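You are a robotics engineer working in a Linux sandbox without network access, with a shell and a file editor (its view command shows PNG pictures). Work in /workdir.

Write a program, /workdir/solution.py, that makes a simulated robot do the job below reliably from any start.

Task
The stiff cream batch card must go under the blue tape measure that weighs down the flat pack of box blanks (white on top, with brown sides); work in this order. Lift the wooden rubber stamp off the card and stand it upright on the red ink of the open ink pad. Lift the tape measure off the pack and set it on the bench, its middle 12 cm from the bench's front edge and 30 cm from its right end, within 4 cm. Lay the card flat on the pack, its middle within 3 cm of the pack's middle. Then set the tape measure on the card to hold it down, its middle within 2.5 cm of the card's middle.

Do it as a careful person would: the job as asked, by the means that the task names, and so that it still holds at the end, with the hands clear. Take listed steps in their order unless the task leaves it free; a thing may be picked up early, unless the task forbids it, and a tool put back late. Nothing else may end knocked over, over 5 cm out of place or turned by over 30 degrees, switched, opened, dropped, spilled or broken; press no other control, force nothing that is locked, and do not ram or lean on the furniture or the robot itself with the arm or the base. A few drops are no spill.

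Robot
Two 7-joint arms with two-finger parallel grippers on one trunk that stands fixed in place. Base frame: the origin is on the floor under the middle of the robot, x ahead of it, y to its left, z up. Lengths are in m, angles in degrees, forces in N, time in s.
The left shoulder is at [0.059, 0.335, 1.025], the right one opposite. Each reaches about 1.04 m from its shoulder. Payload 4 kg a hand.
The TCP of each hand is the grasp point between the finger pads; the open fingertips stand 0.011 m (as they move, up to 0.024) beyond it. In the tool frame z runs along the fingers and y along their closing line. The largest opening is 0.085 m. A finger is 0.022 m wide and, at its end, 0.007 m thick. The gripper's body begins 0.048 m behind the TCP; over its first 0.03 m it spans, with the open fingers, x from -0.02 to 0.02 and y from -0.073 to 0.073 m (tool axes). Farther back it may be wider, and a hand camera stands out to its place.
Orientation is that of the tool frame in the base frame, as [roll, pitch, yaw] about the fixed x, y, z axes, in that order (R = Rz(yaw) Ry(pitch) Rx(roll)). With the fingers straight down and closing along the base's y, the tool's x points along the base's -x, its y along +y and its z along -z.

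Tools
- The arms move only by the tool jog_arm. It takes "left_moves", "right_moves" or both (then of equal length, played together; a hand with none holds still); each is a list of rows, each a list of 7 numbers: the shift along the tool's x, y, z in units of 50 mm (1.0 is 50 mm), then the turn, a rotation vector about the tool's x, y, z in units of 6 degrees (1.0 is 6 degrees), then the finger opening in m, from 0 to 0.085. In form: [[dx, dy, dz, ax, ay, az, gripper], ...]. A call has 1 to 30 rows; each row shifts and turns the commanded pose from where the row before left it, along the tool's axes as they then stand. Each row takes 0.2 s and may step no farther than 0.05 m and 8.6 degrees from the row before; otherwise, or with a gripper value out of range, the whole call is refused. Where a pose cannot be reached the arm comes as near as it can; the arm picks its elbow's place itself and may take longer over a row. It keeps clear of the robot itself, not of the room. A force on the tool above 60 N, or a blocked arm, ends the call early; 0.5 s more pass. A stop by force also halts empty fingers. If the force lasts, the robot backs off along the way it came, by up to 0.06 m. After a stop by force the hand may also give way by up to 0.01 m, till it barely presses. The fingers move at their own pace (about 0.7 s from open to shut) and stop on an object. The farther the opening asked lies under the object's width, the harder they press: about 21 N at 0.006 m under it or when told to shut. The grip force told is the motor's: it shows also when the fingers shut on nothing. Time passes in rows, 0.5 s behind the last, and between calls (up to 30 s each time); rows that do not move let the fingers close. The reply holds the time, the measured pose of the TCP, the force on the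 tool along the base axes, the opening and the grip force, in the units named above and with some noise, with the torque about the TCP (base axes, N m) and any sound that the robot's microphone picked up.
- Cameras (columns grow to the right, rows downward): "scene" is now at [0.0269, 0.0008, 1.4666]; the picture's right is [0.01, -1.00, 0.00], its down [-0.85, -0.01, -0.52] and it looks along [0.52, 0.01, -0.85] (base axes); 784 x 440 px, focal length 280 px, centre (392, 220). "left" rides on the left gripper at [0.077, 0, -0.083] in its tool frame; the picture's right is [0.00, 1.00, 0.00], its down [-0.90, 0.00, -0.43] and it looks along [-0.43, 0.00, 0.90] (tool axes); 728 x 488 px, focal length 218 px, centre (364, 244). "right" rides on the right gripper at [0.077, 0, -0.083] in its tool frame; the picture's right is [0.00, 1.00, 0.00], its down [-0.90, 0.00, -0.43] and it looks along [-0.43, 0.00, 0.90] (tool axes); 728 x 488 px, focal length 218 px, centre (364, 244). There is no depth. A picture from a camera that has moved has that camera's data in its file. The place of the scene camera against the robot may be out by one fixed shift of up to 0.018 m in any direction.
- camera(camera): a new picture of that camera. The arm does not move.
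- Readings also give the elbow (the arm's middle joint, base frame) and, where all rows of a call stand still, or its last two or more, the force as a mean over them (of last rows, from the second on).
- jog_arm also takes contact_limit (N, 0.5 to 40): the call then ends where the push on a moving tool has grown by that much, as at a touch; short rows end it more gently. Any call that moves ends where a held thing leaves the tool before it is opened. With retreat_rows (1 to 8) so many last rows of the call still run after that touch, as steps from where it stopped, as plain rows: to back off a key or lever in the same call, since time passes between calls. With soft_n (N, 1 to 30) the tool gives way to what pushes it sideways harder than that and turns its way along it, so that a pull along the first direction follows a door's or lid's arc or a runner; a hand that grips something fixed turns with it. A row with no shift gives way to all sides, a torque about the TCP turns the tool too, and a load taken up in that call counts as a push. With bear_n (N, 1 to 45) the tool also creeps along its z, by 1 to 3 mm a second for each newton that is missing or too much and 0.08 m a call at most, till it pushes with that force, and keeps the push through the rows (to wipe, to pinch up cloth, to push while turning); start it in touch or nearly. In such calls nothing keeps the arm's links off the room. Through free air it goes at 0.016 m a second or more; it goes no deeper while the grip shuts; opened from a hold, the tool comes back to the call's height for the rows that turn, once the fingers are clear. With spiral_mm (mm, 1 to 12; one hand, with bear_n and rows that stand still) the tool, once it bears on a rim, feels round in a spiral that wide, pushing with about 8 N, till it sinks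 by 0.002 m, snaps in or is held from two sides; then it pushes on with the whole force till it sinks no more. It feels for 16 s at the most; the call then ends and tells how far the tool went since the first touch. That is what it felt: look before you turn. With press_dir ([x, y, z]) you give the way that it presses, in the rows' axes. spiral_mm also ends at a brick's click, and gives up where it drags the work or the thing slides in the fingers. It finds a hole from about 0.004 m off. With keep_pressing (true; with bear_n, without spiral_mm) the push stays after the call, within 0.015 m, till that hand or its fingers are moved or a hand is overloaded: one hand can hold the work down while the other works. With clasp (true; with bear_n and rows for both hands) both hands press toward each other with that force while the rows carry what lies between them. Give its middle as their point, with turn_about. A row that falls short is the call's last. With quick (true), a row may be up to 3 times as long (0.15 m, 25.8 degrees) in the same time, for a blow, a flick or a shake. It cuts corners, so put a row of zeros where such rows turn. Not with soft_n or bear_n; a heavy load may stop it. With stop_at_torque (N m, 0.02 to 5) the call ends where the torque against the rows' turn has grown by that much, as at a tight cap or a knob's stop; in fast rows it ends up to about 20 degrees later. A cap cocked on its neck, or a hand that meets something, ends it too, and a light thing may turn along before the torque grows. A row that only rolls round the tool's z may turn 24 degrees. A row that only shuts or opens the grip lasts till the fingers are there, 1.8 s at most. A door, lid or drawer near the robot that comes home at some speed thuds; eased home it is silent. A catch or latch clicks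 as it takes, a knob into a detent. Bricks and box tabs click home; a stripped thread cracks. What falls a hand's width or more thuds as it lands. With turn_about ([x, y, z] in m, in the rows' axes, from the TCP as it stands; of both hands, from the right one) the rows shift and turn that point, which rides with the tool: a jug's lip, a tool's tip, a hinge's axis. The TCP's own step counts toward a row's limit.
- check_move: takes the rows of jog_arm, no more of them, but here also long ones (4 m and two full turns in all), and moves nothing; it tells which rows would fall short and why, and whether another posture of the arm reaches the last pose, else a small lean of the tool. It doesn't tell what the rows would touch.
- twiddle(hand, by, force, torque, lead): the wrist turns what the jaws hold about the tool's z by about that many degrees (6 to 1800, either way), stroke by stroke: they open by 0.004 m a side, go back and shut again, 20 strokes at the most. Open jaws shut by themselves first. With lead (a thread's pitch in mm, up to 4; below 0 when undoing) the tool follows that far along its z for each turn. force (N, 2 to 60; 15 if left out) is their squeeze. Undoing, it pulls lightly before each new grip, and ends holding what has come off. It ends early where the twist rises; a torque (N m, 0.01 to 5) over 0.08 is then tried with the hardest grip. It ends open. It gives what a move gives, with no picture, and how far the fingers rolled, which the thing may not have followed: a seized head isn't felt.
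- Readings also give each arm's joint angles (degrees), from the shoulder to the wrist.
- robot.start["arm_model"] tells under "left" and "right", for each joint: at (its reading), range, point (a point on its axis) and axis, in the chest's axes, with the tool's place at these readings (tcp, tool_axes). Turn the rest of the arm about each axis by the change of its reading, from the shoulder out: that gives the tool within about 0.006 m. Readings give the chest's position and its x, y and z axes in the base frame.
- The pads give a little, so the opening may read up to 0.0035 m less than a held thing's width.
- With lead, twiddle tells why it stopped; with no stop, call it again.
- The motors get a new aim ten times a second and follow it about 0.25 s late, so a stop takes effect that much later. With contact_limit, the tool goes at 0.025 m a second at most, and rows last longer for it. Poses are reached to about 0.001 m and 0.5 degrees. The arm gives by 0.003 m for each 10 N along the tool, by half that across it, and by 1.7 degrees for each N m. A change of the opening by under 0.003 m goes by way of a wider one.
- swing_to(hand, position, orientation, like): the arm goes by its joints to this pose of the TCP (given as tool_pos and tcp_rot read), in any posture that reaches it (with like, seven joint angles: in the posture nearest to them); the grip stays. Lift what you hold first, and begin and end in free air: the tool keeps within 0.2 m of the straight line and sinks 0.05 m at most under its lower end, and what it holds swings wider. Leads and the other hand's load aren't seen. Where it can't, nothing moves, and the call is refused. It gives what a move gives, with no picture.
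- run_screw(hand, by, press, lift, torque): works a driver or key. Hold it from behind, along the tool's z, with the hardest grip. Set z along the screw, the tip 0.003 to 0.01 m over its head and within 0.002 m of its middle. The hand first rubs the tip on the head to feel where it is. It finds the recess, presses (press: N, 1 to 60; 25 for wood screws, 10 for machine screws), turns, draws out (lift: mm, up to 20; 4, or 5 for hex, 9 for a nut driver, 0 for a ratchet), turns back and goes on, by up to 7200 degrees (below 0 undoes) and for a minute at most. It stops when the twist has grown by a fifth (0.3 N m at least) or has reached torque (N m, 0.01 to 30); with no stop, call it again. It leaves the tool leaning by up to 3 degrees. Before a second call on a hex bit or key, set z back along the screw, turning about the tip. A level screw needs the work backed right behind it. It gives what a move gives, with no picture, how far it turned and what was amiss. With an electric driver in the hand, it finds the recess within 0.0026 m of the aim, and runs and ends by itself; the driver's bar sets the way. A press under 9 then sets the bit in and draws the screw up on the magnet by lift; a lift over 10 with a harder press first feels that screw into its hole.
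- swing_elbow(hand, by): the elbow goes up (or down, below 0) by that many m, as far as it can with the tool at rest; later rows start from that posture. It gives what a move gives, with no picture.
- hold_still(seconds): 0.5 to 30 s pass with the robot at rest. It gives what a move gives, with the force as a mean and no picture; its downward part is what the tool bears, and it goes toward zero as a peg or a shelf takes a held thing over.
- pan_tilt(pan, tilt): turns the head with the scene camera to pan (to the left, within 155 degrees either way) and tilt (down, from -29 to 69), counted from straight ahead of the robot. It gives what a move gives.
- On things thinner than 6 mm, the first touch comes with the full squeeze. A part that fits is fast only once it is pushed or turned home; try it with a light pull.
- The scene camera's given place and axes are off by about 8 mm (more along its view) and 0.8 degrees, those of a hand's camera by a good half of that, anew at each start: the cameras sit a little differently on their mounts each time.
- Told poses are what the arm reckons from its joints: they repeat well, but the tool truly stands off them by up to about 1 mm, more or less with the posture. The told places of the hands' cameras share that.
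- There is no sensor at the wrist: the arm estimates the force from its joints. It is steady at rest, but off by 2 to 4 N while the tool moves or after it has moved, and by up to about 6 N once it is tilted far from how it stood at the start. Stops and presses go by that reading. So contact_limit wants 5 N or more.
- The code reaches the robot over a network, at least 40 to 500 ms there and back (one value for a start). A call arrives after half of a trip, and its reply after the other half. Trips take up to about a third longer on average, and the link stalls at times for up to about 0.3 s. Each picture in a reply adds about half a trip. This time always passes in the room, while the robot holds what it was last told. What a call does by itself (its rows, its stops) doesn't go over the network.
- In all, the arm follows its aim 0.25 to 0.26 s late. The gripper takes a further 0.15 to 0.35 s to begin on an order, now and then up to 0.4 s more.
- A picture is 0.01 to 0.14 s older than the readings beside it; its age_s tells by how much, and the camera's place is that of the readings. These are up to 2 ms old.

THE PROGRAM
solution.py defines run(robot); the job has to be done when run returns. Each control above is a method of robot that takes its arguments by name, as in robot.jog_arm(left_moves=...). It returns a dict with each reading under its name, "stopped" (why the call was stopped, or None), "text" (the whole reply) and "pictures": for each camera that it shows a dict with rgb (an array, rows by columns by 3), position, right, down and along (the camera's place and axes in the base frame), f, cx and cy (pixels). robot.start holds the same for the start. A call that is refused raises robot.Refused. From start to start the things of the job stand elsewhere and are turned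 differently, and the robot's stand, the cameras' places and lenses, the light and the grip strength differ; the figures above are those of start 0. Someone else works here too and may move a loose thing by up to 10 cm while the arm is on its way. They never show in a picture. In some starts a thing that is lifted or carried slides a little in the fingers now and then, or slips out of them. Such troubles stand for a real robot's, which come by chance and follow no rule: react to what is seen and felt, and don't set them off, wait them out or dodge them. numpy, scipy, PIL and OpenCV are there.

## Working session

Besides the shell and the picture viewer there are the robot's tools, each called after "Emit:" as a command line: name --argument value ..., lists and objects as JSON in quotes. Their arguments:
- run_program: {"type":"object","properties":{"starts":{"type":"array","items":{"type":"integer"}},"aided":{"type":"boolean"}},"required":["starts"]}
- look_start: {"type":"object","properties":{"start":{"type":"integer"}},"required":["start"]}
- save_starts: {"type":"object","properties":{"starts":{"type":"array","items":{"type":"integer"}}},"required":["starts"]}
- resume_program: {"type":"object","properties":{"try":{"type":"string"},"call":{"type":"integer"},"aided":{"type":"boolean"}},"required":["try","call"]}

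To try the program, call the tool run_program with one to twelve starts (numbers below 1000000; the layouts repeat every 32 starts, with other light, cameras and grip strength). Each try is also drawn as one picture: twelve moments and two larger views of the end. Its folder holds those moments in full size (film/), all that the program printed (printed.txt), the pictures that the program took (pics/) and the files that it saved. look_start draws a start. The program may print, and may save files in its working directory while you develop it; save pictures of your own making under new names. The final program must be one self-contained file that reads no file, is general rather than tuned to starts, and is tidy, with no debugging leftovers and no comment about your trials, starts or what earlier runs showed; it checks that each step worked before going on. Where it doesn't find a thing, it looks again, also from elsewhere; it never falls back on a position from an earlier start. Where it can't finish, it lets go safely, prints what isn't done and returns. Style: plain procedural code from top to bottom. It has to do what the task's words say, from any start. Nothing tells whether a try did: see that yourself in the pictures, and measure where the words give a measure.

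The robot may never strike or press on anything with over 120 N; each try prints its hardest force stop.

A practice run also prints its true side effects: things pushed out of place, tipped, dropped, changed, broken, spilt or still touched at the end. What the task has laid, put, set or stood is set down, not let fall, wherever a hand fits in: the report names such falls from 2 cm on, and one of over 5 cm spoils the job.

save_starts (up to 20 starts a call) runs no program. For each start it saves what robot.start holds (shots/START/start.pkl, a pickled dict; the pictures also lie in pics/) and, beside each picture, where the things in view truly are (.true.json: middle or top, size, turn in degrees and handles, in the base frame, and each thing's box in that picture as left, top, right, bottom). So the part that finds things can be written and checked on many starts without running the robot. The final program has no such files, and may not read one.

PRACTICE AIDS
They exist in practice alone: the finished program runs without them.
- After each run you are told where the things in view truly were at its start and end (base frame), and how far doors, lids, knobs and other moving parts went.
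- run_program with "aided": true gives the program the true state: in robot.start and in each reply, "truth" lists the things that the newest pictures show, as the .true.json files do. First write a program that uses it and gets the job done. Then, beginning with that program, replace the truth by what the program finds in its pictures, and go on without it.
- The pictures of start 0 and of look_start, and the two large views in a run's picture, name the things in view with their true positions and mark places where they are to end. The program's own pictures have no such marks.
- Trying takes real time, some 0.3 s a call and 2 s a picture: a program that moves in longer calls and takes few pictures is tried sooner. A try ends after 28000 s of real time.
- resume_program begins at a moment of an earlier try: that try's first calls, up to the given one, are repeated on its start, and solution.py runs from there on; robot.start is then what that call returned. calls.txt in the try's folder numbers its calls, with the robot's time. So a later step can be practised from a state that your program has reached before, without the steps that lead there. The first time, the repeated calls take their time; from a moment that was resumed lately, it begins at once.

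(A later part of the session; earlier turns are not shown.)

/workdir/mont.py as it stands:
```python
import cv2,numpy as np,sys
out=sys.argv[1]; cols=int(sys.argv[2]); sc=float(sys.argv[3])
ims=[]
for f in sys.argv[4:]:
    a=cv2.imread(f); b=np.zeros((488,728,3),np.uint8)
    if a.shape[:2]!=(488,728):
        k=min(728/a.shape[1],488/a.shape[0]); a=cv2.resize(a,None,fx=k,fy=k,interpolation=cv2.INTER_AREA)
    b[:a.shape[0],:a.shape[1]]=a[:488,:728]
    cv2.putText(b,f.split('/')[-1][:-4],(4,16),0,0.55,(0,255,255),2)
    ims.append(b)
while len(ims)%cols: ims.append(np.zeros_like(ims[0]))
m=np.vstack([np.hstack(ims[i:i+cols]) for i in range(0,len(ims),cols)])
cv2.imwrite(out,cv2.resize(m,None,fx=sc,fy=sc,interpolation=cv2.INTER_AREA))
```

```bash
cd /workdir && cat src/a_head.py src/b_see.py
```

```text
"""Put the batch card under the tape measure that weighs down the pack of box blanks.

The two hand cameras find the things by fitting their outlines to the colours in the pictures.
The card is too thin to take from above, so it is pushed over the bench's edge and pinched there.
Lengths are in m and angles in degrees. A hand's attitude is (yaw, pitch, roll): all zero with
the fingers down and closing along y; pitch leans them towards the yaw's heading.
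"""
import cv2
import numpy as np
from scipy.optimize import least_squares
from scipy.spatial import cKDTree
from scipy.spatial.transform import Rotation

# The things: length, width, height.
SIZE = {
    "stamp": (0.062, 0.032, 0.078),
    "ink": (0.096, 0.058, 0.014),
    "tape": (0.070, 0.032, 0.067),
    "card": (0.127, 0.076, 0.0006),
    "pack": (0.151, 0.111, 0.040),
}
KNOB_HEIGHT = 0.062
USUAL_BENCH_HEIGHT = 0.78           # only the first guess; the cameras measure it
TAPE_SPOT = (0.12, 0.30)            # from the bench's front edge and from its right end

# The robot.
HANDS = ("left", "right")
SIDE = {"left": 1, "right": -1}
OTHER = {"left": "right", "right": "left"}
SHOULDER = {"left": np.array([0.059, 0.335, 1.025]), "right": np.array([0.059, -0.335, 1.025])}
HAND_LENGTH = 0.31                  # from the wrist joint to the TCP
ARM_REACH = 0.72                    # from the shoulder to the wrist joint
FINGER_HALF_WIDTH = 0.011
PARKED_POSTURE = (-29, 6, 13, 107, -45, 67, 100)        # joint angles: elbow up, wrist not flipped
PINCH_POSTURE = (-20, 70, 0, 125, -95, 90, -60)         # joint angles: the right hand level and low
FINGERS_DOWN = np.diag([-1.0, 1.0, -1.0])
UP = np.array([0.0, 0.0, 1.0])


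class GiveUp(Exception):
    """The job cannot be finished."""


# ---------------------------------------------------------------- geometry

def heading(yaw):
    return np.array([np.cos(np.radians(yaw)), np.sin(np.radians(yaw)), 0.0])


def turned(yaw):
    return np.column_stack([heading(yaw), heading(yaw + 90), UP])


def wrap(angle, period=360):
    return (angle + period / 2) % period - period / 2


def tool_axes(attitude):
    return Rotation.from_euler("ZYX", np.multiply(attitude, [1, -1, 1]), degrees=True).as_matrix() @ FINGERS_DOWN


def attitude_of(axes, near_yaw):
    yaw, pitch, roll = Rotation.from_matrix(axes @ FINGERS_DOWN).as_euler("ZYX", degrees=True)
    return np.array([near_yaw + wrap(yaw - near_yaw), -pitch, roll])


def in_frame(frame, point):
    """A point in the axes of a thing or of the bench; both have an origin "at" and a "yaw"."""
    return (point - frame["at"]) @ turned(frame["yaw"])


def from_frame(frame, point):
    return frame["at"] + np.asarray(point, float) @ turned(frame["yaw"]).T


def distance(a, b):
    return float(np.linalg.norm((a - b)[:2]))


def slab(length, width, low, high):
    return np.array([[x * length / 2, y * width / 2, z] for z in (high, low)
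                     for x, y in ((1, 1), (-1, 1), (-1, -1), (1, -1))])


def lathed(*profile):
    return np.array([radius * heading(a) + z * UP for z, radius in profile for a in range(0, 360, 30)])


def tape_case():
    length, width, height = SIZE["tape"]
    rim = [(length / 2 * c, height / 2 * (1 + s)) for c, s, _ in map(heading, range(0, 360, 20))]
    rim += [(0.031, 0.0), (-0.031, 0.0)]
    return np.array([[x, y, z] for x, z in rim for y in (0.001 - width / 2, width / 2 - 0.001)])


# Each thing as convex parts, standing on the origin with its length along x.
PARTS = {
    "stamp": [slab(0.060, 0.0285, 0.004, 0.016),
              lathed((0.016, 0.007), (0.038, 0.007)),
              lathed((0.038, 0.007), (0.053, 0.014), (0.063, 0.016), (0.071, 0.013), (0.077, 0.006))],
    "ink": [slab(*SIZE["ink"][:2], SIZE["ink"][2], SIZE["ink"][2])],
    "tape": [tape_case()],
    "card": [slab(*SIZE["card"][:2], 0.0, SIZE["card"][2])],
    "pack": [slab(*SIZE["pack"][:2], 0.0, SIZE["pack"][2])],
}
# A lying stamp has its label uppermost, which leaves only the ends of its block looking wooden.
LYING_PARTS = dict(PARTS, stamp=[slab(0.006, 0.0285, 0.004, 0.016) + [x, 0, 0] for x in (-0.027, 0.027)]
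                   + PARTS["stamp"][1:])


def placed(thing, points):
    """Points of the upright thing where it is now. A lying thing has its top towards its -y."""
    points = np.asarray(points, float)
    if thing["lying"]:
        _, width, height = SIZE[thing["name"]]
        points = points[..., [0, 2, 1]] * [1, -1, 1] + [0, height / 2, width / 2]
    return from_frame(thing, points)


def extent(thing):
    length, width, height = SIZE[thing["name"]]
    return np.array([length, height, width] if thing["lying"] else [length, width, height])


def top_of(thing):
    return thing["at"][2] + extent(thing)[2]


def is_over(thing, point, margin=0.0):
    return bool(np.all(np.abs(in_frame(thing, point))[:2] <= extent(thing)[:2] / 2 + margin))


def rests_on(thing, support):
    return is_over(support, thing["at"]) and abs(thing["at"][2] - top_of(support)) < 0.005 and not thing["lying"]


def has_stayed(before, now, margin=0.012):
    return (now is not None and now["lying"] == before["lying"] and np.linalg.norm(now["at"] - before["at"]) < margin
            and abs(wrap(now["yaw"] - before["yaw"], 360 if now["lying"] else 180)) < 15)


def gap_to(thing, points):
    half = extent(thing) / 2
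    return np.linalg.norm(np.maximum(np.abs(in_frame(thing, points) - half * UP) - half, 0.0), axis=-1)


def tool_pose(readings, hand):
    axes = Rotation.from_euler("xyz", readings[hand + "_tcp_rot"], degrees=True).as_matrix()
    return np.array(readings[hand + "_tool_pos"]), axes


def tip_length(opening):
    """How far the fingertips stand beyond the TCP."""
    return np.interp(opening, [0.0, 0.05, 0.07, 0.085], [0.0237, 0.0205, 0.016, 0.011])


def hand_balls(opening):
    """Balls that cover the fingers, gripper, camera and wrist: x, y, z in the tool frame and radius."""
    balls = [(0, side * y, z, radius) for side in (1, -1) for y, z, radius in
             ((opening / 2 + 0.004, 0.010, 0.012), (opening / 2 + 0.010, -0.020, 0.017), (0.052, -0.062, 0.023))]
    balls += [(0, 0, z, 0.046) for z in (-0.095, -0.15, -0.2, -0.25, -0.3)]
    return np.array(balls + [(0.077, 0, -0.085, 0.03), (0.045, 0, -0.155, 0.045)])


# ---------------------------------------------------------------- pictures

USUAL_CAST = np.array([1.08, 1.0, 0.9])        # grey under slightly warm light, which the colour masks allow for


def to_pixels(view, points):
    ahead = (points - view["eye"]) @ view["axes"].T
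    return view["centre"] + view["f"] * ahead[..., :2] / np.maximum(ahead[..., 2:], 1e-3)


def sample(view, image, points):
    """What an image of this view holds at a grid of points in the room; zero outside the picture."""
    pixels = np.clip(to_pixels(view, points), -9, 9999).astype(np.float32)
    return cv2.remap(image.astype(np.float32), pixels, None, cv2.INTER_LINEAR)


def grid_of(frame, xs, ys, z=0.0):
    return from_frame(frame, np.stack(np.broadcast_arrays(xs[:, None], ys[None, :], z), -1))


def colours(rgb, level):
    """Masks of the colours that matter; level is how bright the bench's green is."""
    hue, tint, bright = cv2.split(cv2.cvtColor(np.float32(rgb / 255), cv2.COLOR_RGB2HSV))
    lit, chroma = bright > 0.45 * level, tint * bright / level
    masks = {
        "green": (hue > 125) & (hue < 185) & (tint > 0.22) & lit,
        "white": (tint < 0.22) & (bright > min(1.02 * level, 0.85)),
        "tan": (hue > 18) & (hue < 62) & (tint > 0.22) & (chroma > 0.23),
        "red": ((hue < 16) | (hue > 340)) & (tint > 0.22) & (chroma > 0.28),
        "blue": (hue > 200) & (hue < 250) & (tint > 0.25) & lit,
    }
    masks["dark"] = ~np.any(list(masks.values()), axis=0) & ((tint < 0.4) | ~lit)
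    deepest_tan = np.percentile(tint[masks["tan"]], 85) if masks["tan"].any() else 0.0
    masks["wood"] = masks["tan"] & (tint > min(0.58 * deepest_tan, 0.32))       # not shaded paper in warm light
    return masks


def evidence(name, masks):
    """For each pixel 1 where it speaks for the thing, -1 where against, 0 where it may hide it."""
    tape = masks["blue"] | masks["dark"]
    own, hiding = {
        "stamp": (masks["wood"], masks["dark"] | masks["tan"]),
        "ink": (masks["red"], masks["tan"]),
        "tape": (tape, np.zeros_like(tape)),
        "card": (masks["white"], masks["tan"]),
        "pack": (~(masks["green"] | tape), tape),
    }[name]
    return np.where(own, 1, np.where(hiding, 0, -1)).astype(np.float32)


def unhidden(view, hand, readings):
    """The pixels that neither the camera's own fingers nor the other arm cover."""
    rows, columns = view["rgb"].shape[:2]
    seen = np.ones((rows, columns), np.uint8)
    gap = 965 * readings[hand + "_gripper_width"]
    tips, palm = 4 + gap / 6, 185 - 0.83 * gap
    finger = np.array([(gap - 16, tips), (gap + 32, tips), (gap + 70, 56), (gap + 150, 60), (columns, 400),
                       (0, 400), (0, palm), (gap - 16, palm)])
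    for side in (1, -1):
        cv2.fillPoly(seen, [np.int32(view["centre"] + finger * [side, 1])], 0)
    tcp, axes = tool_pose(readings, OTHER[hand])
    wrist = tcp - HAND_LENGTH * axes[:, 2]
    balls = [(tcp + axes @ ball[:3], ball[3]) for ball in hand_balls(readings[OTHER[hand] + "_gripper_width"])]
    balls += [(point, 0.05) for point in np.linspace(wrist, readings[OTHER[hand] + "_elbow"], 9)]
    pixels = np.stack(np.meshgrid(np.arange(columns), np.arange(rows)), -1)
    rays = np.dstack([(pixels - view["centre"]) / view["f"], np.ones((rows, columns))]) @ view["axes"]
    rays /= np.linalg.norm(rays, axis=2, keepdims=True)
    for point, radius in balls:
        offset = point - view["eye"]
        seen[rays @ offset > np.sqrt(max(offset @ offset - (radius + 0.004) ** 2, 0.0))] = 0
    return seen.astype(np.float32)


def mounted(view, error):
    """The view with its camera shifted and turned by the error of its mount."""
    eye, axes = view["told"]
    return dict(view, eye=eye + error[:3] @ axes, axes=Rotation.from_rotvec(error[3:]).as_matrix() @ axes)


def colour_cast(rgb):
    """A camera's red, green and blue for the grey gripper, which is the darker half of its picture's foot."""
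    foot = cv2.GaussianBlur(rgb, (0, 0), 1.5)[-60:].reshape(-1, 3) + 0.5
    gripper = foot[foot.max(1) <= np.median(foot.max(1))]
    return np.median(gripper / gripper[:, 1:2], axis=0)


def balanced(rgb, cast):
    """The picture with the usual cast instead of its own; an overexposed channel stays the brightest."""
    scaled = np.minimum(rgb * USUAL_CAST / cast, 255)
    return np.uint8(np.where(rgb > 245, scaled.max(2, keepdims=True), scaled).round())


def view_of(job, hand, picture):
    view = {"hand": hand, "rgb": balanced(picture["rgb"], job["cast"][hand]), "grey": picture["rgb"].min(2),
            "f": picture["f"], "centre": np.array([picture["cx"], picture["cy"]]) - 0.5,
            "told": (np.array(picture["position"]), np.array([picture[a] for a in ("right", "down", "along")]))}
    view = mounted(view, job["mount"][hand])
    green = colours(view["rgb"], 0.6)["green"]
    view["level"] = np.median(view["rgb"][green, 1]) / 255 if green.any() else 0.7
    view["masks"] = colours(cv2.GaussianBlur(view["rgb"], (0, 0), 0.7), view["level"])
    view["seen"] = unhidden(view, hand, job["readings"])
    return view


def take_view(job, hand):
    return view_of(job, hand, job["robot"].camera(camera=hand)["pictures"][hand])


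# ---------------------------------------------------------------- finding things

LIKENESS_NEEDED = 0.5
LIKENESS_SURE = 0.72
CARD_LIKENESS_ELSEWHERE = 0.8       # white boxes can pass for the card at less
PRINT_MATCH_NEEDED = 0.62           # where the card was last seen
PRINT_MATCH_SURE = 0.78
# A colour that the thing must show, and the least shares: of that colour, of green around it, of it in view.
TELLTALES = {
    "stamp": ("wood", 0.5, 0.0, 0.5),
    "ink": ("red", 0.5, 0.0, 0.35),
    "tape": ("blue", 0.008, 0.0, 0.5),
    "card": ("white", 0.5, 0.3, 0.35),
    "pack": ("white", 0.3, 0.5, 0.45),
}


def cut_out(view, name, parts):
    """An enlarged piece of the view around a thing's parts, or None if they are out of the picture."""
    pixels = to_pixels(view, np.vstack(parts))
    low, high = pixels.min(0), pixels.max(0)
    span = (high - low).max()
    if span > 600 or np.any(high < 0) or np.any(low > view["rgb"].shape[1::-1]):
        return None
    zoom = 130 / span
    corner = (low + high) / 2 - span
    warp = np.column_stack([np.eye(2), -corner]) * zoom
    rgb = cv2.warpAffine(cv2.GaussianBlur(view["rgb"], (0, 0), 0.5), warp, (260, 260))
    seen = cv2.warpAffine(view["seen"], warp, (260, 260))
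    masks = colours(rgb, view["level"])
    says = evidence(name, masks) * seen
    return dict(view, centre=(view["centre"] - corner) * zoom, f=view["f"] * zoom, masks=masks, seen=seen,
                says=says, soft=cv2.GaussianBlur(says, (0, 0), 1.5), weight=1 / np.sqrt(zoom))


def silhouette(piece, parts):
    mask = np.zeros(piece["seen"].shape, np.uint8)
    for part in parts:
        pixels = np.int32(np.clip(to_pixels(piece, part), -999, 1999) * 16)
        cv2.fillConvexPoly(mask, cv2.convexHull(pixels), 255, cv2.LINE_AA, 4)
    return mask


def parts_of(thing):
    return [placed(thing, part) for part in (LYING_PARTS if thing["lying"] else PARTS)[thing["name"]]]


def pieces_around(views, thing):
    return [piece for piece in (cut_out(view, thing["name"], parts_of(thing)) for view in views) if piece]


def overlap(pieces, parts):
    return sum(piece["weight"] * np.vdot(piece["soft"], silhouette(piece, parts)) for piece in pieces)


def likeness(pieces, thing):
    """How well the thing's outline is filled with its colours, less how far these go on around it."""
    colour, least_colour, least_green, least_in_view = TELLTALES[thing["name"]]
    inside, around, coloured, green, in_view = [], [], [], [], 0.0
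    for piece in pieces:
        away = cv2.distanceTransform(np.uint8(silhouette(piece, parts_of(thing)) < 128), cv2.DIST_L2, 3)
        body, ring = away == 0, (away > 4) & (away < 12) & (piece["seen"] > 0.5)
        speaking = body & (np.abs(piece["says"]) > 0.5)
        inside.append(piece["says"][speaking])
        coloured.append(piece["masks"][colour][speaking])
        around.append(piece["says"][ring] > 0)
        green.append(piece["masks"]["green"][ring])
        in_view = max(in_view, speaking.sum() / max(body.sum(), 1) if ring.any() else 0.0)
    if in_view < least_in_view:
        return 0.0
    inside, around, coloured, green = (np.concatenate(part).mean() for part in (inside, around, coloured, green))
    return float(inside - around) if coloured >= least_colour and green >= least_green else 0.0


def fit(views, thing, any_yaw=False):
    """The thing moved to where its outline best covers its colours, with its "likeness" there."""
    pieces = pieces_around(views, thing)
    if any_yaw:
        turns = [dict(thing, yaw=float(yaw)) for yaw in range(0, 360 if thing["lying"] else 180, 15)]
        if thing["lying"]:              # the place guessed may be that of its top end
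            turns += [dict(t, at=from_frame(t, [0.0, 0.016, 0.0])) for t in turns]
        thing = max(turns, key=lambda t: overlap(pieces, parts_of(t)))
    shifts = [heading(a) for a in range(0, 360, 45)]
    best = overlap(pieces, parts_of(thing))
    area = sum(piece["weight"] * silhouette(piece, parts_of(thing)).sum() for piece in pieces)
    for step in (0.008, 0.004, 0.002, 0.001, 0.0005, 0.00025):
        share = step / SIZE[thing["name"]][0]
        for _ in range(8):
            tries = [dict(thing, at=thing["at"] + step * shift) for shift in shifts]
            tries += [dict(thing, yaw=thing["yaw"] + sign * np.degrees(2 * share)) for sign in (1, -1)]
            scores = [overlap(pieces, parts_of(t)) for t in tries]
            if max(scores) <= best + 0.03 * area * share:
                break
            best, thing = max(scores), tries[int(np.argmax(scores))]
    return dict(thing, likeness=likeness(pieces, thing))


def likely_places(views, bench, name, height):
    """Places on the bench where a patch of about the thing's size and colour shows at this height."""
    cell = 0.004
    points = grid_of(bench, np.arange(-0.06, 0.56, cell), np.arange(0.0, 1.25, cell), height)
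    own = seen = 0.0
    for view in views:
        says = evidence(name, view["masks"])
        says = says >= 0 if name in ("card", "pack") else says > 0      # something may stand on these two
        if name == "tape":
            says = says * 0.5 + view["masks"]["blue"]
        own = own + sample(view, says * view["seen"], points)
        seen = seen + sample(view, view["seen"], points)
    own = own / np.maximum(seen, 1.0)
    size = np.sqrt(SIZE[name][0] * SIZE[name][1]) / cell
    patch = cv2.GaussianBlur(own, (0, 0), 0.3 * size) - cv2.GaussianBlur(own, (0, 0), 0.6 * size)
    patch[:int(0.06 / cell)] = 0
    peaks = np.argwhere((patch == cv2.dilate(patch, np.ones((9, 9)))) & (patch > 0.06))
    return [points[i, j] for i, j in sorted(peaks, key=lambda p: -patch[p[0], p[1]])[:8]]


def supports(job, name):
    """What the thing may rest on besides the bench."""
    names = {"stamp": ("ink", "pack"), "tape": ("pack", "ink")}.get(name, ())
    return [job["things"][n] for n in names if n in job["things"]]


def support_under(job, name, point):
    return next((thing for thing in supports(job, name) if is_over(thing, point, 0.004)), None)


def floor_under(job, name, point):
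    support = support_under(job, name, point)
    return top_of(support) if support else job["bench"]["at"][2]


def guesses(job, views, name):
    """All the places and ways in which the thing may rest, the last known one first."""
    bench = job["bench"]
    if name in job["things"]:
        known = job["things"][name]
        yield dict(known, at=np.array([*known["at"][:2], floor_under(job, name, known["at"])])), False
    for support in [None] + supports(job, name):
        floor = top_of(support) if support else bench["at"][2]
        middle = floor - bench["at"][2] + SIZE[name][2] * (0.3 if name == "stamp" else 0.7)
        for place in likely_places(views, bench, name, middle):
            if support is None or is_over(support, place, 0.03):
                for lying in (False, True) if name in ("stamp", "tape") else (False,):
                    yield {"name": name, "at": np.array([*place[:2], floor]), "yaw": 0.0, "lying": lying}, True


def is_in_view(view, thing):
    return sample(view, view["seen"], np.vstack(parts_of(thing))[None]).min() > 0.5


def has_room(job, thing):
    """Whether its middle is over the bench, at a place where nothing else is known to stand."""
    pack = job["things"].get("pack")
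    under_pack = thing["name"] == "card" and pack is not None and is_over(pack, thing["at"], 0.03)
    in_clutter = job["clutter"].query(thing["at"] + 0.03 * UP)[0] < 0.012
    return in_frame(job["bench"], thing["at"])[0] > 0 and not under_pack and not in_clutter


def candidates(job, views, name):
    """The guesses that hold up when fitted, each with whether it is new."""
    for guess, is_new in guesses(job, views, name):
        thing = fit(views, guess, is_new)
        if thing["likeness"] > 0.2 and (is_new or distance(thing["at"], guess["at"]) > 0.005):
            thing = fit(views, thing, is_new)
        rests = abs(thing["at"][2] - floor_under(job, name, thing["at"])) < 0.002
        whole = not is_new or any(is_in_view(view, thing) for view in views)
        if rests and whole and thing["likeness"] > LIKENESS_NEEDED and has_room(job, thing):
            yield thing, is_new


def search(job, views, name, needed_elsewhere=LIKENESS_NEEDED):
    """The best candidate, or None; the nearer to where the thing was last seen, the more it counts."""
    best, best_score = None, 0.0
    for thing, is_new in candidates(job, views, name):
        if not is_new and thing["likeness"] > max(LIKENESS_SURE, needed_elsewhere):
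            return thing
        away = distance(thing["at"], job["things"].get(name, thing)["at"])
        score = thing["likeness"] - LIKENESS_NEEDED + (0.0 if is_new else 0.12) - 2 * max(away - 0.13, 0.0)
        if score > best_score and (away < 0.012 or thing["likeness"] > needed_elsewhere):
            best, best_score = thing, score
    return best


def print_on(view, frame, half_length, half_width):
    """Level pictures, a pixel to the millimetre, of dark strokes on white paper, of that paper and of colours."""
    points = grid_of(frame, *(np.arange(-half, half + 1) / 1000 for half in (half_length, half_width)))
    grey = sample(view, view["grey"] * view["seen"], points)
    paper = cv2.morphologyEx(grey, cv2.MORPH_CLOSE, np.ones((7, 7), np.uint8))
    bare = cv2.erode(np.float32(paper > 0.65 * np.percentile(paper, 95)), np.ones((5, 5), np.uint8))
    dark = 1 - grey / np.maximum(paper, 1)
    grain = np.median(dark[bare > 0]) if bare.any() else 0.0
    strokes = np.float32(np.clip(dark - 3 * grain - 0.01, 0.0, 0.4) ** 0.6 * bare)
    coloured = sample(view, (view["masks"]["green"] | view["masks"]["red"]) * view["seen"], points)
    return cv2.GaussianBlur(strokes, (0, 0), 1.0), bare, coloured


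def match_print(job, view):
    """The best place on the pack for the card's print, or None."""
    pack, pattern = job["things"]["pack"], job["print"]
    top = dict(pack, at=pack["at"] + SIZE["pack"][2] * UP)
    seen = print_on(view, top, 150, 150)
    whole, sheet = np.sum(pattern ** 2), np.ones_like(pattern)
    best, best_score = None, 0.0
    for turn in np.arange(0, 360, 1.5):
        warp = cv2.getRotationMatrix2D((150, 150), -turn, 1)
        strokes, bare, coloured = (cv2.warpAffine(image, warp, image.shape) for image in seen)
        expected = np.maximum(cv2.matchTemplate(bare, pattern ** 2, cv2.TM_CCORR), 0.5 * whole)
        present = cv2.matchTemplate(strokes ** 2, sheet, cv2.TM_CCORR) + 0.02 * whole
        scores = cv2.matchTemplate(strokes, pattern, cv2.TM_CCORR) / np.sqrt(expected * present)
        scores *= np.minimum(2 * cv2.matchTemplate(bare, sheet, cv2.TM_CCORR) / sheet.size, 1.0)
        scores -= 6 * cv2.matchTemplate(coloured, sheet, cv2.TM_CCORR) / sheet.size
        offset = np.unravel_index(scores.argmax(), scores.shape) - (np.array(scores.shape) - 1) / 2
        at = from_frame(dict(top, yaw=pack["yaw"] + turn), [*offset / 1000, 0.0])
        if scores.max() > best_score and is_over(pack, at):
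            best_score = scores.max()
            best = {"name": "card", "at": at, "yaw": pack["yaw"] + turn, "lying": False, "likeness": best_score}
    return best


def card_on_pack(job, views):
    """The card found by its print, since its outline is lost against the pack's white; or None."""
    before = job["things"]["card"]
    matches = [card for card in (match_print(job, view) for view in views) if card
               and card["likeness"] > (PRINT_MATCH_NEEDED if has_stayed(before, card) else PRINT_MATCH_SURE)]
    return max(matches, key=lambda card: card["likeness"], default=None)


def card_is_lifted(job):
    return job["things"]["card"]["at"][2] > job["bench"]["at"][2] + 0.02


def pack_is_seen_better(job, views, now):
    """Whether a new place for the pack beats the one known; the card blurs its outline once it lies on it."""
    before = job["things"]["pack"]
    if has_stayed(before, now, 0.015):
        return not is_over(before, job["things"]["card"]["at"], 0.02)
    return now["likeness"] > likeness(pieces_around(views, before), before) + 0.1


def sight(job, views, name):
    """Note where the views show the thing, and return it; or None if they do not."""
    if name != "card" or job["print"] is None:
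        thing = search(job, views, name)
    elif card_is_lifted(job):
        thing = card_on_pack(job, views) or search(job, views, name, CARD_LIKENESS_ELSEWHERE)
    else:
        thing = search(job, views, name, CARD_LIKENESS_ELSEWHERE) or card_on_pack(job, views)
    if thing and (name != "pack" or pack_is_seen_better(job, views, thing)):
        job["things"][name] = thing
    return thing and job["things"][name]


def edge_line(inside, seen, across, along):
    """The straight edge where the green begins in the columns of a grid: its offset and slope."""
    solid = cv2.erode(np.uint8(inside > 0.5), np.ones((6, 1), np.uint8), anchor=(0, 0))
    first = solid.argmax(0)
    columns = np.flatnonzero((first > 4) & (seen[first - 4, np.arange(len(along))] > 0.99))
    if len(columns) < 20:
        return None
    places, offsets = along[columns], across[first[columns]] - (across[1] - across[0]) / 2
    slopes = np.linspace(-0.3, 0.3, 121)
    misses = offsets - slopes[:, None] * places
    misses = np.abs(misses - np.median(misses, axis=1, keepdims=True))
    straight = misses[np.argmax((misses < 0.003).sum(1))] < 0.004
    return np.polyfit(places[straight], offsets[straight], 1)[::-1] if straight.sum() >= 20 else None


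def find_bench(views, height):
    """The frame of the bench's top: origin at the front right corner, x to the back, y to the left."""
    xs, ys = np.arange(0.25, 0.95, 0.0015), np.arange(-0.95, 0.6, 0.0015)
    points = grid_of({"at": height * UP, "yaw": 0.0}, xs, ys)
    seen = sum(sample(view, view["seen"], points) for view in views)
    green = sum(sample(view, view["masks"]["green"] * view["seen"], points) for view in views) / np.maximum(seen, 1)
    front = edge_line(green, seen, xs, ys)
    if front is None:
        return None
    near = (xs > front[0] + 0.01) & (xs < front[0] + 0.22)
    end = edge_line(green[near].T, seen[near].T, ys, xs[near])
    if end is None:
        return None
    x = (front[0] + front[1] * end[0]) / (1 - front[1] * end[1])
    return {"at": np.array([x, end[0] + end[1] * x, height]), "yaw": -np.degrees(np.arctan(front[1]))}
```

```bash
cd /workdir && cat src/e_carry.py
```

```text
# ---------------------------------------------------------------- moving the stamp and the tape measure

LIFT = 0.025
STANDOFF = 0.08                     # where the hand waits to look at a goal that may have been moved
SLIDE_NOTICED = 0.012


def grips_of(thing):
    """The ways to hold the thing: TCP and attitude in its upright frame, its width there and a cost."""
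    name = thing["name"]
    length, width, height = SIZE[name]
    if thing["lying"]:
        middle, across = (KNOB_HEIGHT, width) if name == "stamp" else (height / 2, length)
        return [{"point": backed_off(middle * UP, attitude, 0.016), "attitude": attitude, "width": across, "cost": 0.0}
                for lean in (45, 58, 70, 100, 115) for attitude in ((90, -lean, 0), (-90, lean, 0))]
    if name == "stamp":
        ways = [(KNOB_HEIGHT, yaw, width, 0.0) for yaw in range(0, 360, 15)]
    else:
        ways = [(0.04, yaw, length if yaw % 180 else width, 1.5 if yaw % 180 else 0.0) for yaw in range(0, 360, 90)]
    return [{"point": z * UP, "attitude": (yaw, -lean, 0), "width": across, "cost": cost}
            for z, yaw, across, cost in ways for lean in (10, 20, 30, 40, 50)]


def opening_for(grip):
    return min(grip["width"] + 0.038, 0.085)


def hand_pose(hand, thing, grip):
    thing_axes = (placed(thing, np.eye(3)) - placed(thing, np.zeros(3))).T
    tcp = placed(thing, grip["point"])
    return tcp, easy_attitude(hand, tcp, thing_axes @ tool_axes(grip["attitude"]))


def loaded_balls(grip):
    """The balls of the hand and of the thing that it holds."""
    load = np.array([(-0.016, 0, 0.02), (0.016, 0, 0.02), (-0.014, 0, 0.048), (0.014, 0, 0.048)])
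    load = (load - grip["point"]) @ tool_axes(grip["attitude"])
    return np.vstack([hand_balls(opening_for(grip)), np.column_stack([load, [0.02] * 4])])


def way_in(pose):
    return [(backed_off(*pose, 0.1), pose[1]), pose]


def way_down(hand, goal, grip, rise):
    """Short of the goal, from where the camera sees it past the load; over the goal; on it."""
    tcp, attitude = hand_pose(hand, goal, grip)
    over = tcp + rise * UP
    return [(over + goal["standoff"] * heading(attitude[0]), attitude), (over, attitude), (tcp, attitude)]


def plan_transfer(job, name, goals):
    """The hand and the grip that suit both where the thing is and where it is to go."""
    options = []
    for hand in HANDS:
        for grip in grips_of(job["things"][name]):
            taking = way_in(hand_pose(hand, job["things"][name], grip))
            if not np.isfinite(strain(hand, taking)):
                continue
            cost = grip["cost"] + crowding(job, taking, hand_balls(opening_for(grip)), name)
            for goal in goals:
                putting = way_down(hand, goal, grip, LIFT)
                turn = abs(putting[0][1][0] - taking[0][1][0])
                total = cost + goal["cost"] + strain(hand, taking + putting) + turn / 300
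                if np.isfinite(total):
                    total += crowding(job, putting, loaded_balls(grip), name)
                    options.append({"cost": total, "hand": hand, "grip": grip, "path": taking + putting})
    return choose(job, options)


def holds(job, hand, grip):
    return abs(job["readings"][hand + "_gripper_width"] - grip["width"]) < 0.012


def let_go(job, hand, opening=0.07):
    set_fingers(job, hand, opening)
    move(job, hand, backed_off(tcp_of(job, hand), job["attitude"][hand], 0.08))


def pick_up(job, hand, name, grip):
    """Look once more from just short of the thing, then grip it. Returns whether it is held."""
    before = job["things"][name]
    job["opening"][hand] = 0.085
    if not travel(job, hand, *way_in(hand_pose(hand, before, grip))[0]):
        return False
    thing = sight(job, [take_view(job, hand)], name)
    if not has_stayed(before, thing):
        return False
    thing["yaw"] = before["yaw"] + wrap(thing["yaw"] - before["yaw"], 180)
    tcp, attitude = hand_pose(hand, thing, grip)
    job["opening"][hand] = opening_for(grip)
    move(job, hand, backed_off(tcp, attitude, 0.055), attitude, step=0.008)
    if not have_moved(job, name):
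        move(job, hand, tcp, attitude, step=0.005, contact_limit=9)
    if is_at(job, hand, tcp, attitude, 0.006):
        set_fingers(job, hand, 0.0)
        if holds(job, hand, grip):
            return True
    let_go(job, hand, opening_for(grip))
    return False


def plan_carry(job, hand, name, grip, goals, first_lift):
    """The lowest clear way from where the thing is held to one of the goals."""
    here, attitude = tcp_of(job, hand), job["attitude"][hand]
    options = []
    for goal in goals:
        for rise in LIFT + np.array([0.0, 0.03, 0.07, 0.12]):
            putting = way_down(hand, goal, grip, rise)
            start = np.array([*here[:2], max(here[2] + first_lift, putting[0][0][2])])
            path = [(start, attitude)] + putting
            cost = goal["cost"] + strain(hand, path) + abs(putting[0][1][0] - attitude[0]) / 300 + 6 * rise
            if cost < MOST_COST:
                cost += crowding(job, steps_along(job, hand, path, 0.03, 15.0)[1:-1], loaded_balls(grip), name)
            if cost < MOST_COST:
                options.append({"cost": cost, "hand": hand, "path": path, "goal": goal})
    options.sort(key=lambda option: option["cost"])
    return next((option for option in options[:20] if can_follow(job, hand, option["path"])), None)


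def slide_of(job, hand, name, grip):
    """How far the held thing has slid down in the fingers, going by its outline between them."""
    tcp, axes = tool_pose(job["readings"], hand)
    parts = [tcp + (part - grip["point"]) @ tool_axes(grip["attitude"]) @ axes.T for part in PARTS[name]]
    pieces = [cut_out(take_view(job, hand), name, parts)]
    ahead = heading(job["attitude"][hand][0])
    shifts = [forth * ahead - down * UP for down in np.arange(0, 0.051, 0.005) for forth in np.arange(-3, 4) * 0.004]
    return -max(shifts, key=lambda shift: overlap(pieces, [part + shift for part in parts]))[2]


def follow(job, hand, name, grip, path):
    """Carry the thing along the path in short stages. Returns whether it came through sitting as it was gripped.

    If it slides, the hand rises by as much and the grip is corrected.
    """
    poses = steps_along(job, hand, path, 0.014, 5.0)
    for first in range(0, len(poses) - 1, 3):
        if play(job, hand, poses[first:first + 4]) or not holds(job, hand, grip):
            return False
        slide = slide_of(job, hand, name, grip)
        if slide > SLIDE_NOTICED:
            thing_axes = tool_pose(job["readings"], hand)[1] @ tool_axes(grip["attitude"]).T
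            grip["point"] = grip["point"] + slide * UP @ thing_axes
            move(job, hand, tcp_of(job, hand) + slide * UP, step=0.012)
            return False
    return True


def carry(job, hand, name, grip, goals_of, watched):
    """Bring the held thing over a goal, checking on the way that the goal is still there. Returns the goal.

    A doubt from the last look, which is a distant one, is not heeded again once a closer look has cleared it.
    """
    first_lift, doubted = LIFT + (0.06 if job["things"][name]["lying"] else 0.0), None
    for _ in range(6):
        plan = holds(job, hand, grip) and plan_carry(job, hand, name, grip, goals_of(job), first_lift)
        if not plan:
            break
        first_lift = 0.0
        if not follow(job, hand, name, grip, plan["path"][:2]):
            continue
        views = [take_view(job, hand)]
        for other in watched:
            sight(job, views, other)
        goal = min(goals_of(job), key=lambda g: distance(g["at"], plan["goal"]["at"])
                   + abs(wrap(g["yaw"] - plan["goal"]["yaw"])) / 1000)
        tcp, attitude = hand_pose(hand, goal, grip)
        attitude[0] = job["attitude"][hand][0] + wrap(attitude[0] - job["attitude"][hand][0])
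        over = np.array([*tcp[:2], plan["path"][2][0][2]])
        if has_stayed(plan["goal"], goal) and follow(job, hand, name, grip, [(over, attitude)]):
            if has_stayed(goal, doubted) or not have_moved(job, *watched):
                return goal
            doubted = goal
    return None


def touch_down(job, hand, lowest):
    """Lower the hand until it, or what it holds, rests on something."""
    for _ in range(4):
        start = tcp_of(job, hand)
        move(job, hand, np.array([*start[:2], lowest]), step=0.002, contact_limit=5)
        if start[2] - tcp_of(job, hand)[2] < 0.003:
            break


def transfer(job, name, places_of, watched):
    """One try at setting the thing on one of its places; ends with a look at it.

    Failing that, it is stood where it is or, if it has fallen over, laid where it can be taken better.
    """
    thing = job["things"][name]
    retreats = [upright_at(name, thing["at"], thing["yaw"] + turn, 1.5 if thing["lying"] else 4.0)
                for turn in range(0, 360, 45)]
    if thing["lying"]:
        retreats += [dict(upright_at(name, tape_spot(job), yaw, 2.5), lying=True) for yaw in (210, 270, 330)]
    plan = plan_transfer(job, name, places_of(job) + (retreats if thing["lying"] else []))
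    if plan and pick_up(job, plan["hand"], name, plan["grip"]):
        hand, grip = plan["hand"], plan["grip"]
        goal = (carry(job, hand, name, grip, lambda job: places_of(job) + retreats, watched)
                or carry(job, hand, name, grip, lambda job: retreats, ()))
        if holds(job, hand, grip):
            touch_down(job, hand, job["bench"]["at"][2] + 0.02)
        job["things"][name] = goal or dict(thing, at=tcp_of(job, hand) - grip["point"][2] * UP)
        let_go(job, hand, opening_for(grip))
    find(job, name)


def upright_at(name, at, yaw, cost, standoff=0.0):
    return {"name": name, "at": at, "yaw": yaw, "lying": False, "cost": cost, "standoff": standoff}


def places_on_ink(job):
    ink = job["things"]["ink"]
    return [upright_at("stamp", ink["at"] + SIZE["ink"][2] * UP, ink["yaw"] + turn, 0.0, STANDOFF) for turn in (0, 180)]


def tape_spot(job):
    return from_frame(job["bench"], [*TAPE_SPOT, 0.0])


def places_aside(job):
    shifts = [np.zeros(3)] + [0.018 * heading(a) for a in range(0, 360, 90)]
    return [upright_at("tape", tape_spot(job) + shift, yaw, 30 * np.linalg.norm(shift))
            for shift in shifts for yaw in range(0, 360, 30)]


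def places_on_card(job):
    card = job["things"]["card"]
    turns = range(0, 360, 30) if rests_on(card, job["things"]["pack"]) else ()
    return [upright_at("tape", card["at"], card["yaw"] + turn, abs(wrap(turn, 180)) / 150, STANDOFF) for turn in turns]
```

```bash
cd /workdir && P=runs/039_start511/pics && python mont.py view/f511.png 3 0.72 $P/241_left.png $P/243_left.png $P/245_left.png $P/247_left.png $P/253_left.png $P/255_left.png $P/257_left.png $P/262_left.png $P/263_right.png $P/266_right.png $P/270_left.png $P/274_left.png; cat off.py; cat src/z_dev.py | head -80; cat $P/253_left.json
```

```text
import pickle,time,sys,glob
import clean
from clean import *
np.set_printoptions(precision=3,suppress=True,linewidth=200)
N={'card':'batch card','pack':'pack of box blanks','ink':'pad','stamp':'rubber stamp','tape':'tape measure'}
def load(run):
    f=(glob.glob(f'runs/{run}/log.pkl')+glob.glob(f'runs/{run}*/log.pkl'))[0]; log,cl=pickle.load(open(f,'rb'))
    if 'cast' not in log[0]['job']:
        cast={h:colour_cast(cv2.imread(glob.glob('runs/*_start'+f.split('/')[1].split('start')[1]+f'/pics/000_{h}.png')[0])[:,:,::-1].copy()) for h in HANDS}
        for e in log: e['job']['cast']=cast
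    return {e['n']:e for e in log},cl
def at(e):
    job=dict(pickle.loads(pickle.dumps(e['job'])),readings=e['readings'],clutter=cKDTree([np.zeros(3)]))
    return job,view_of(job,e['hand'],dict(e['picture'],rgb=cv2.imdecode(e['picture']['rgb'],1)))
def err(t,e):
    if not t: return 'NONE'
    tr=e['truth'].get(N[t['name']]); n=t['name']
    s=f"{n} {t['likeness']:.2f}{'L' if t['lying'] else ''} "
    return s+(f"{np.round((t['at']-tr.get('centre',tr.get('top')))[:2]*1000).astype(int)} {wrap(t['yaw']-tr['yaw']+(90 if n=='pack' else 0),180):.0f}" if tr else str(t['at']))
def draw(v,t):
    p=cut_out(v,t['name'],parts_of(t))
    if p is None: return np.zeros((260,520,3),np.uint8)
    z=p['f']/v['f']; c=v['centre']-p['centre']/z
    rgb=cv2.warpAffine(v['rgb'],np.column_stack([np.eye(2),-c])*z,(260,260),flags=cv2.INTER_CUBIC)[:,:,::-1].copy()
    cs,_=cv2.findContours(np.uint8(silhouette(p,parts_of(t))>127),0,1)
    b=cv2.cvtColor(np.uint8(127+127*p['says']),cv2.COLOR_GRAY2BGR)
    cv2.drawContours(b,cs,-1,(255,0,255),1)
    return np.hstack([rgb,b])


# ================================================================ DEV ONLY
import pickle, time, functools
_N = {'card': 'batch card', 'pack': 'pack of box blanks', 'ink': 'pad', 'stamp': 'rubber stamp', 'tape': 'tape measure'}
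_D = {'truth': {}, 'log': [], 'lines': [], 'n': 0, 'job': None}
def _c(t): return t.get('centre', t.get('top'))
def _say(*a):
    t = _D['job']['readings']['time_s'] if _D['job'] else 0
    _D['lines'].append(f"[{_D['n']} {t:.0f}s] " + ' '.join(str(x) for x in a))
class _Robot:
    def __init__(self, robot):
        self._r = robot; self.start = robot.start; self.Refused = robot.Refused
        for t in robot.start.get('truth') or []: _D['truth'][t['name']] = t
    def __getattr__(self, name):
        def call(**kw):
            try:
                r = getattr(self._r, name)(**kw)
            except self.Refused as e:
                _say('REFUSED', name, e); raise
            _D['n'] += 1
            if name == 'camera':
                for t in r.get('truth') or []:
                    o = _D['truth'].get(t['name']); _D['truth'][t['name']] = t
                    if o and t['name'] in _N.values() and np.linalg.norm(np.subtract(_c(o), _c(t))) > 0.002 and not (_D['job'] and 0.0 in _D['job']['opening'].values() and t['name'] in ('tape measure', 'rubber stamp')):
                        _say('   truth', t['name'][:6], np.round(_c(t), 3), 'yaw', t.get('yaw'), 'd', np.round(np.subtract(_c(t), _c(o)) * 1000).astype(int), 'tilt', t.get('tilt'))
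            elif name == 'check_move':
                if 'every row is in reach' not in r['text']: _say('   check', r['text'][:150].replace('\n', ' '))
            elif r.get('stopped') and 'as much as was asked' not in r['stopped']: _say('STOPPED', r['stopped'][:200])
            if name in ('jog_arm', 'swing_to') and ('sound' in r['text'].lower() or 'thud' in r['text'].lower() or 'short' in r['text'].lower()):
                _say('   text', [l[:160] for l in r['text'].split('\n') if 'sound' in l.lower() or 'thud' in l.lower() or 'short' in l.lower()])
            return r
        return call
def _err(t):
    tr = _D['truth'].get(_N[t['name']])
    if not tr: return ''
    return f"err {np.round((t['at'] - tr.get('centre', tr.get('top')))[:2] * 1000).astype(int)} {wrap(t['yaw'] - tr['yaw'] + (90 if t['name'] == 'pack' else 0), 180):.0f}"
def _wrap(name, post=None, pre=None):
    f = globals()[name]
    @functools.wraps(f)
    def g(*a, **k):
        if a and isinstance(a[0], dict) and 'robot' in a[0]: _D['job'] = a[0]
        if pre: pre(*a, **k)
        r = f(*a, **k)
        if post: post(r, *a, **k)
        return r
    globals()[name] = g
def _view(v, job, hand):
    v['n'] = _D['n']
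    _D['log'].append(dict(n=_D['n'], hand=hand, picture=dict(rgb=cv2.imencode('.png', v['raw'])[1], f=v['f'], cx=v['centre'][0] + .5, cy=v['centre'][1] + .5, position=v['told'][0], right=v['told'][1][0], down=v['told'][1][1], along=v['told'][1][2]),
        readings={k: x for k, x in job['readings'].items() if k not in ('pictures', 'arm_model')}, truth=dict(_D['truth']),
        job=pickle.loads(pickle.dumps({k: job[k] for k in ('mount', 'bench', 'things', 'print', 'cast')}))))
_wrap('view_of', lambda v, job, hand, picture: v.__setitem__('raw', picture['rgb']))
_wrap('take_view', _view)
_wrap('sight', lambda t, job, views, name: _say('   sight', name, views[0]['hand'] if len(views) == 1 else len(views), *([np.round(t['at'], 3), f"{t['yaw']:.0f}{' LYING' if t['lying'] else ''} L={t['likeness']:.2f}", _err(t)] if t else ['NONE'])))
_wrap('adjust_cameras', lambda r, job, s: _say('calib', len(s), round(r, 2), 'z', round(job['bench']['at'][2], 4)))
_wrap('map_clutter', lambda r, job, v: (_say('bench', np.round(job['bench']['at'], 4), round(job['bench']['yaw'], 2)), _D.__setitem__('clutter', job['clutter'].data)))
_wrap('choose', lambda o, job, opts: _say('   choose', *([o['hand'], round(o['cost'], 2), np.round(o['path'][1][1]), np.round(o['path'][-1][1]), o.get('opening', ''), np.round(o['path'][1][0], 3)] if o else ['NONE 0'])))
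_wrap('plan_carry', lambda o, job, *a: _say('   carry', *([round(o['cost'], 2), 'rise', round(o['path'][2][0][2] - o['path'][3][0][2], 3), np.round(o['path'][-1][1])] if o else ['NONE'])))
_wrap('slide_of', lambda r, *a: r > 0.012 and _say('   SLIDE', round(r, 3)))
_wrap('pick_up', lambda r, job, hand, *a: _say('   pick_up', r, job['readings'][hand + '_gripper_width']))
_wrap('touch_down', lambda r, job, hand, low: _say('   touch', np.round(tcp_of(job, hand), 4), job['readings'][hand + '_force'], job['readings'][hand + '_gripper_width']))
_wrap('pinch_card', lambda r, job: _say('   pinch', r, job['readings']['right_gripper_width'], job['readings']['right_force']))
_wrap('laying_pose', lambda r, job, card: _say('   lay', np.round(r[0], 3), np.round(r[1]), 'card', np.round(card['at'], 3), round(card['yaw']), round(card['likeness'], 2), _err(card)))
_wrap('travel', lambda r, job, hand, tcp, att: r or _say('TRAVEL SHORT', hand, np.round(tcp, 3), np.round(att), 'at', np.round(tcp_of(job, hand), 3), np.round(job['attitude'][hand]), np.round(job['readings'][hand + '_joint angles'])))
_wrap('swing', lambda r, job, hand, *a: _say('   swing', hand, r, np.round(job['readings'][hand + '_joint angles'])))
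for _s in ('stand_stamp_on_ink', 'set_tape_aside', 'set_tape_on_card', 'push_card_onto_pack', 'push_card_to_edge', 'lift_card_onto_pack'):
    _wrap(_s, pre=lambda job, s=_s: (_say('STEP', s), _D.setdefault('steps', []).append(s)))
_run = run
def run(robot):
    t0 = time.process_time()
    try:
        _run(_Robot(robot))
    finally:
        _say('END cpu', round(time.process_time() - t0))
        open('trace.txt', 'w').write('\n'.join(_D['lines']) + '\n')
        pickle.dump((_D['log'], _D.get('clutter')), open('log.pkl', 'wb'))
        print(len(_D.get('steps', [])), 'steps', _D['lines'][-1])
{"position": [0.6377, 0.1444, 1.1393], "right": [-0.3111, -0.9503, 0.0018], "down": [-0.9455, 0.3097, 0.1003], "along": [-0.0958, 0.0295, -0.995], "f": 218.1, "cx": 364.0, "cy": 244.0, "age_s": 0.05}
```

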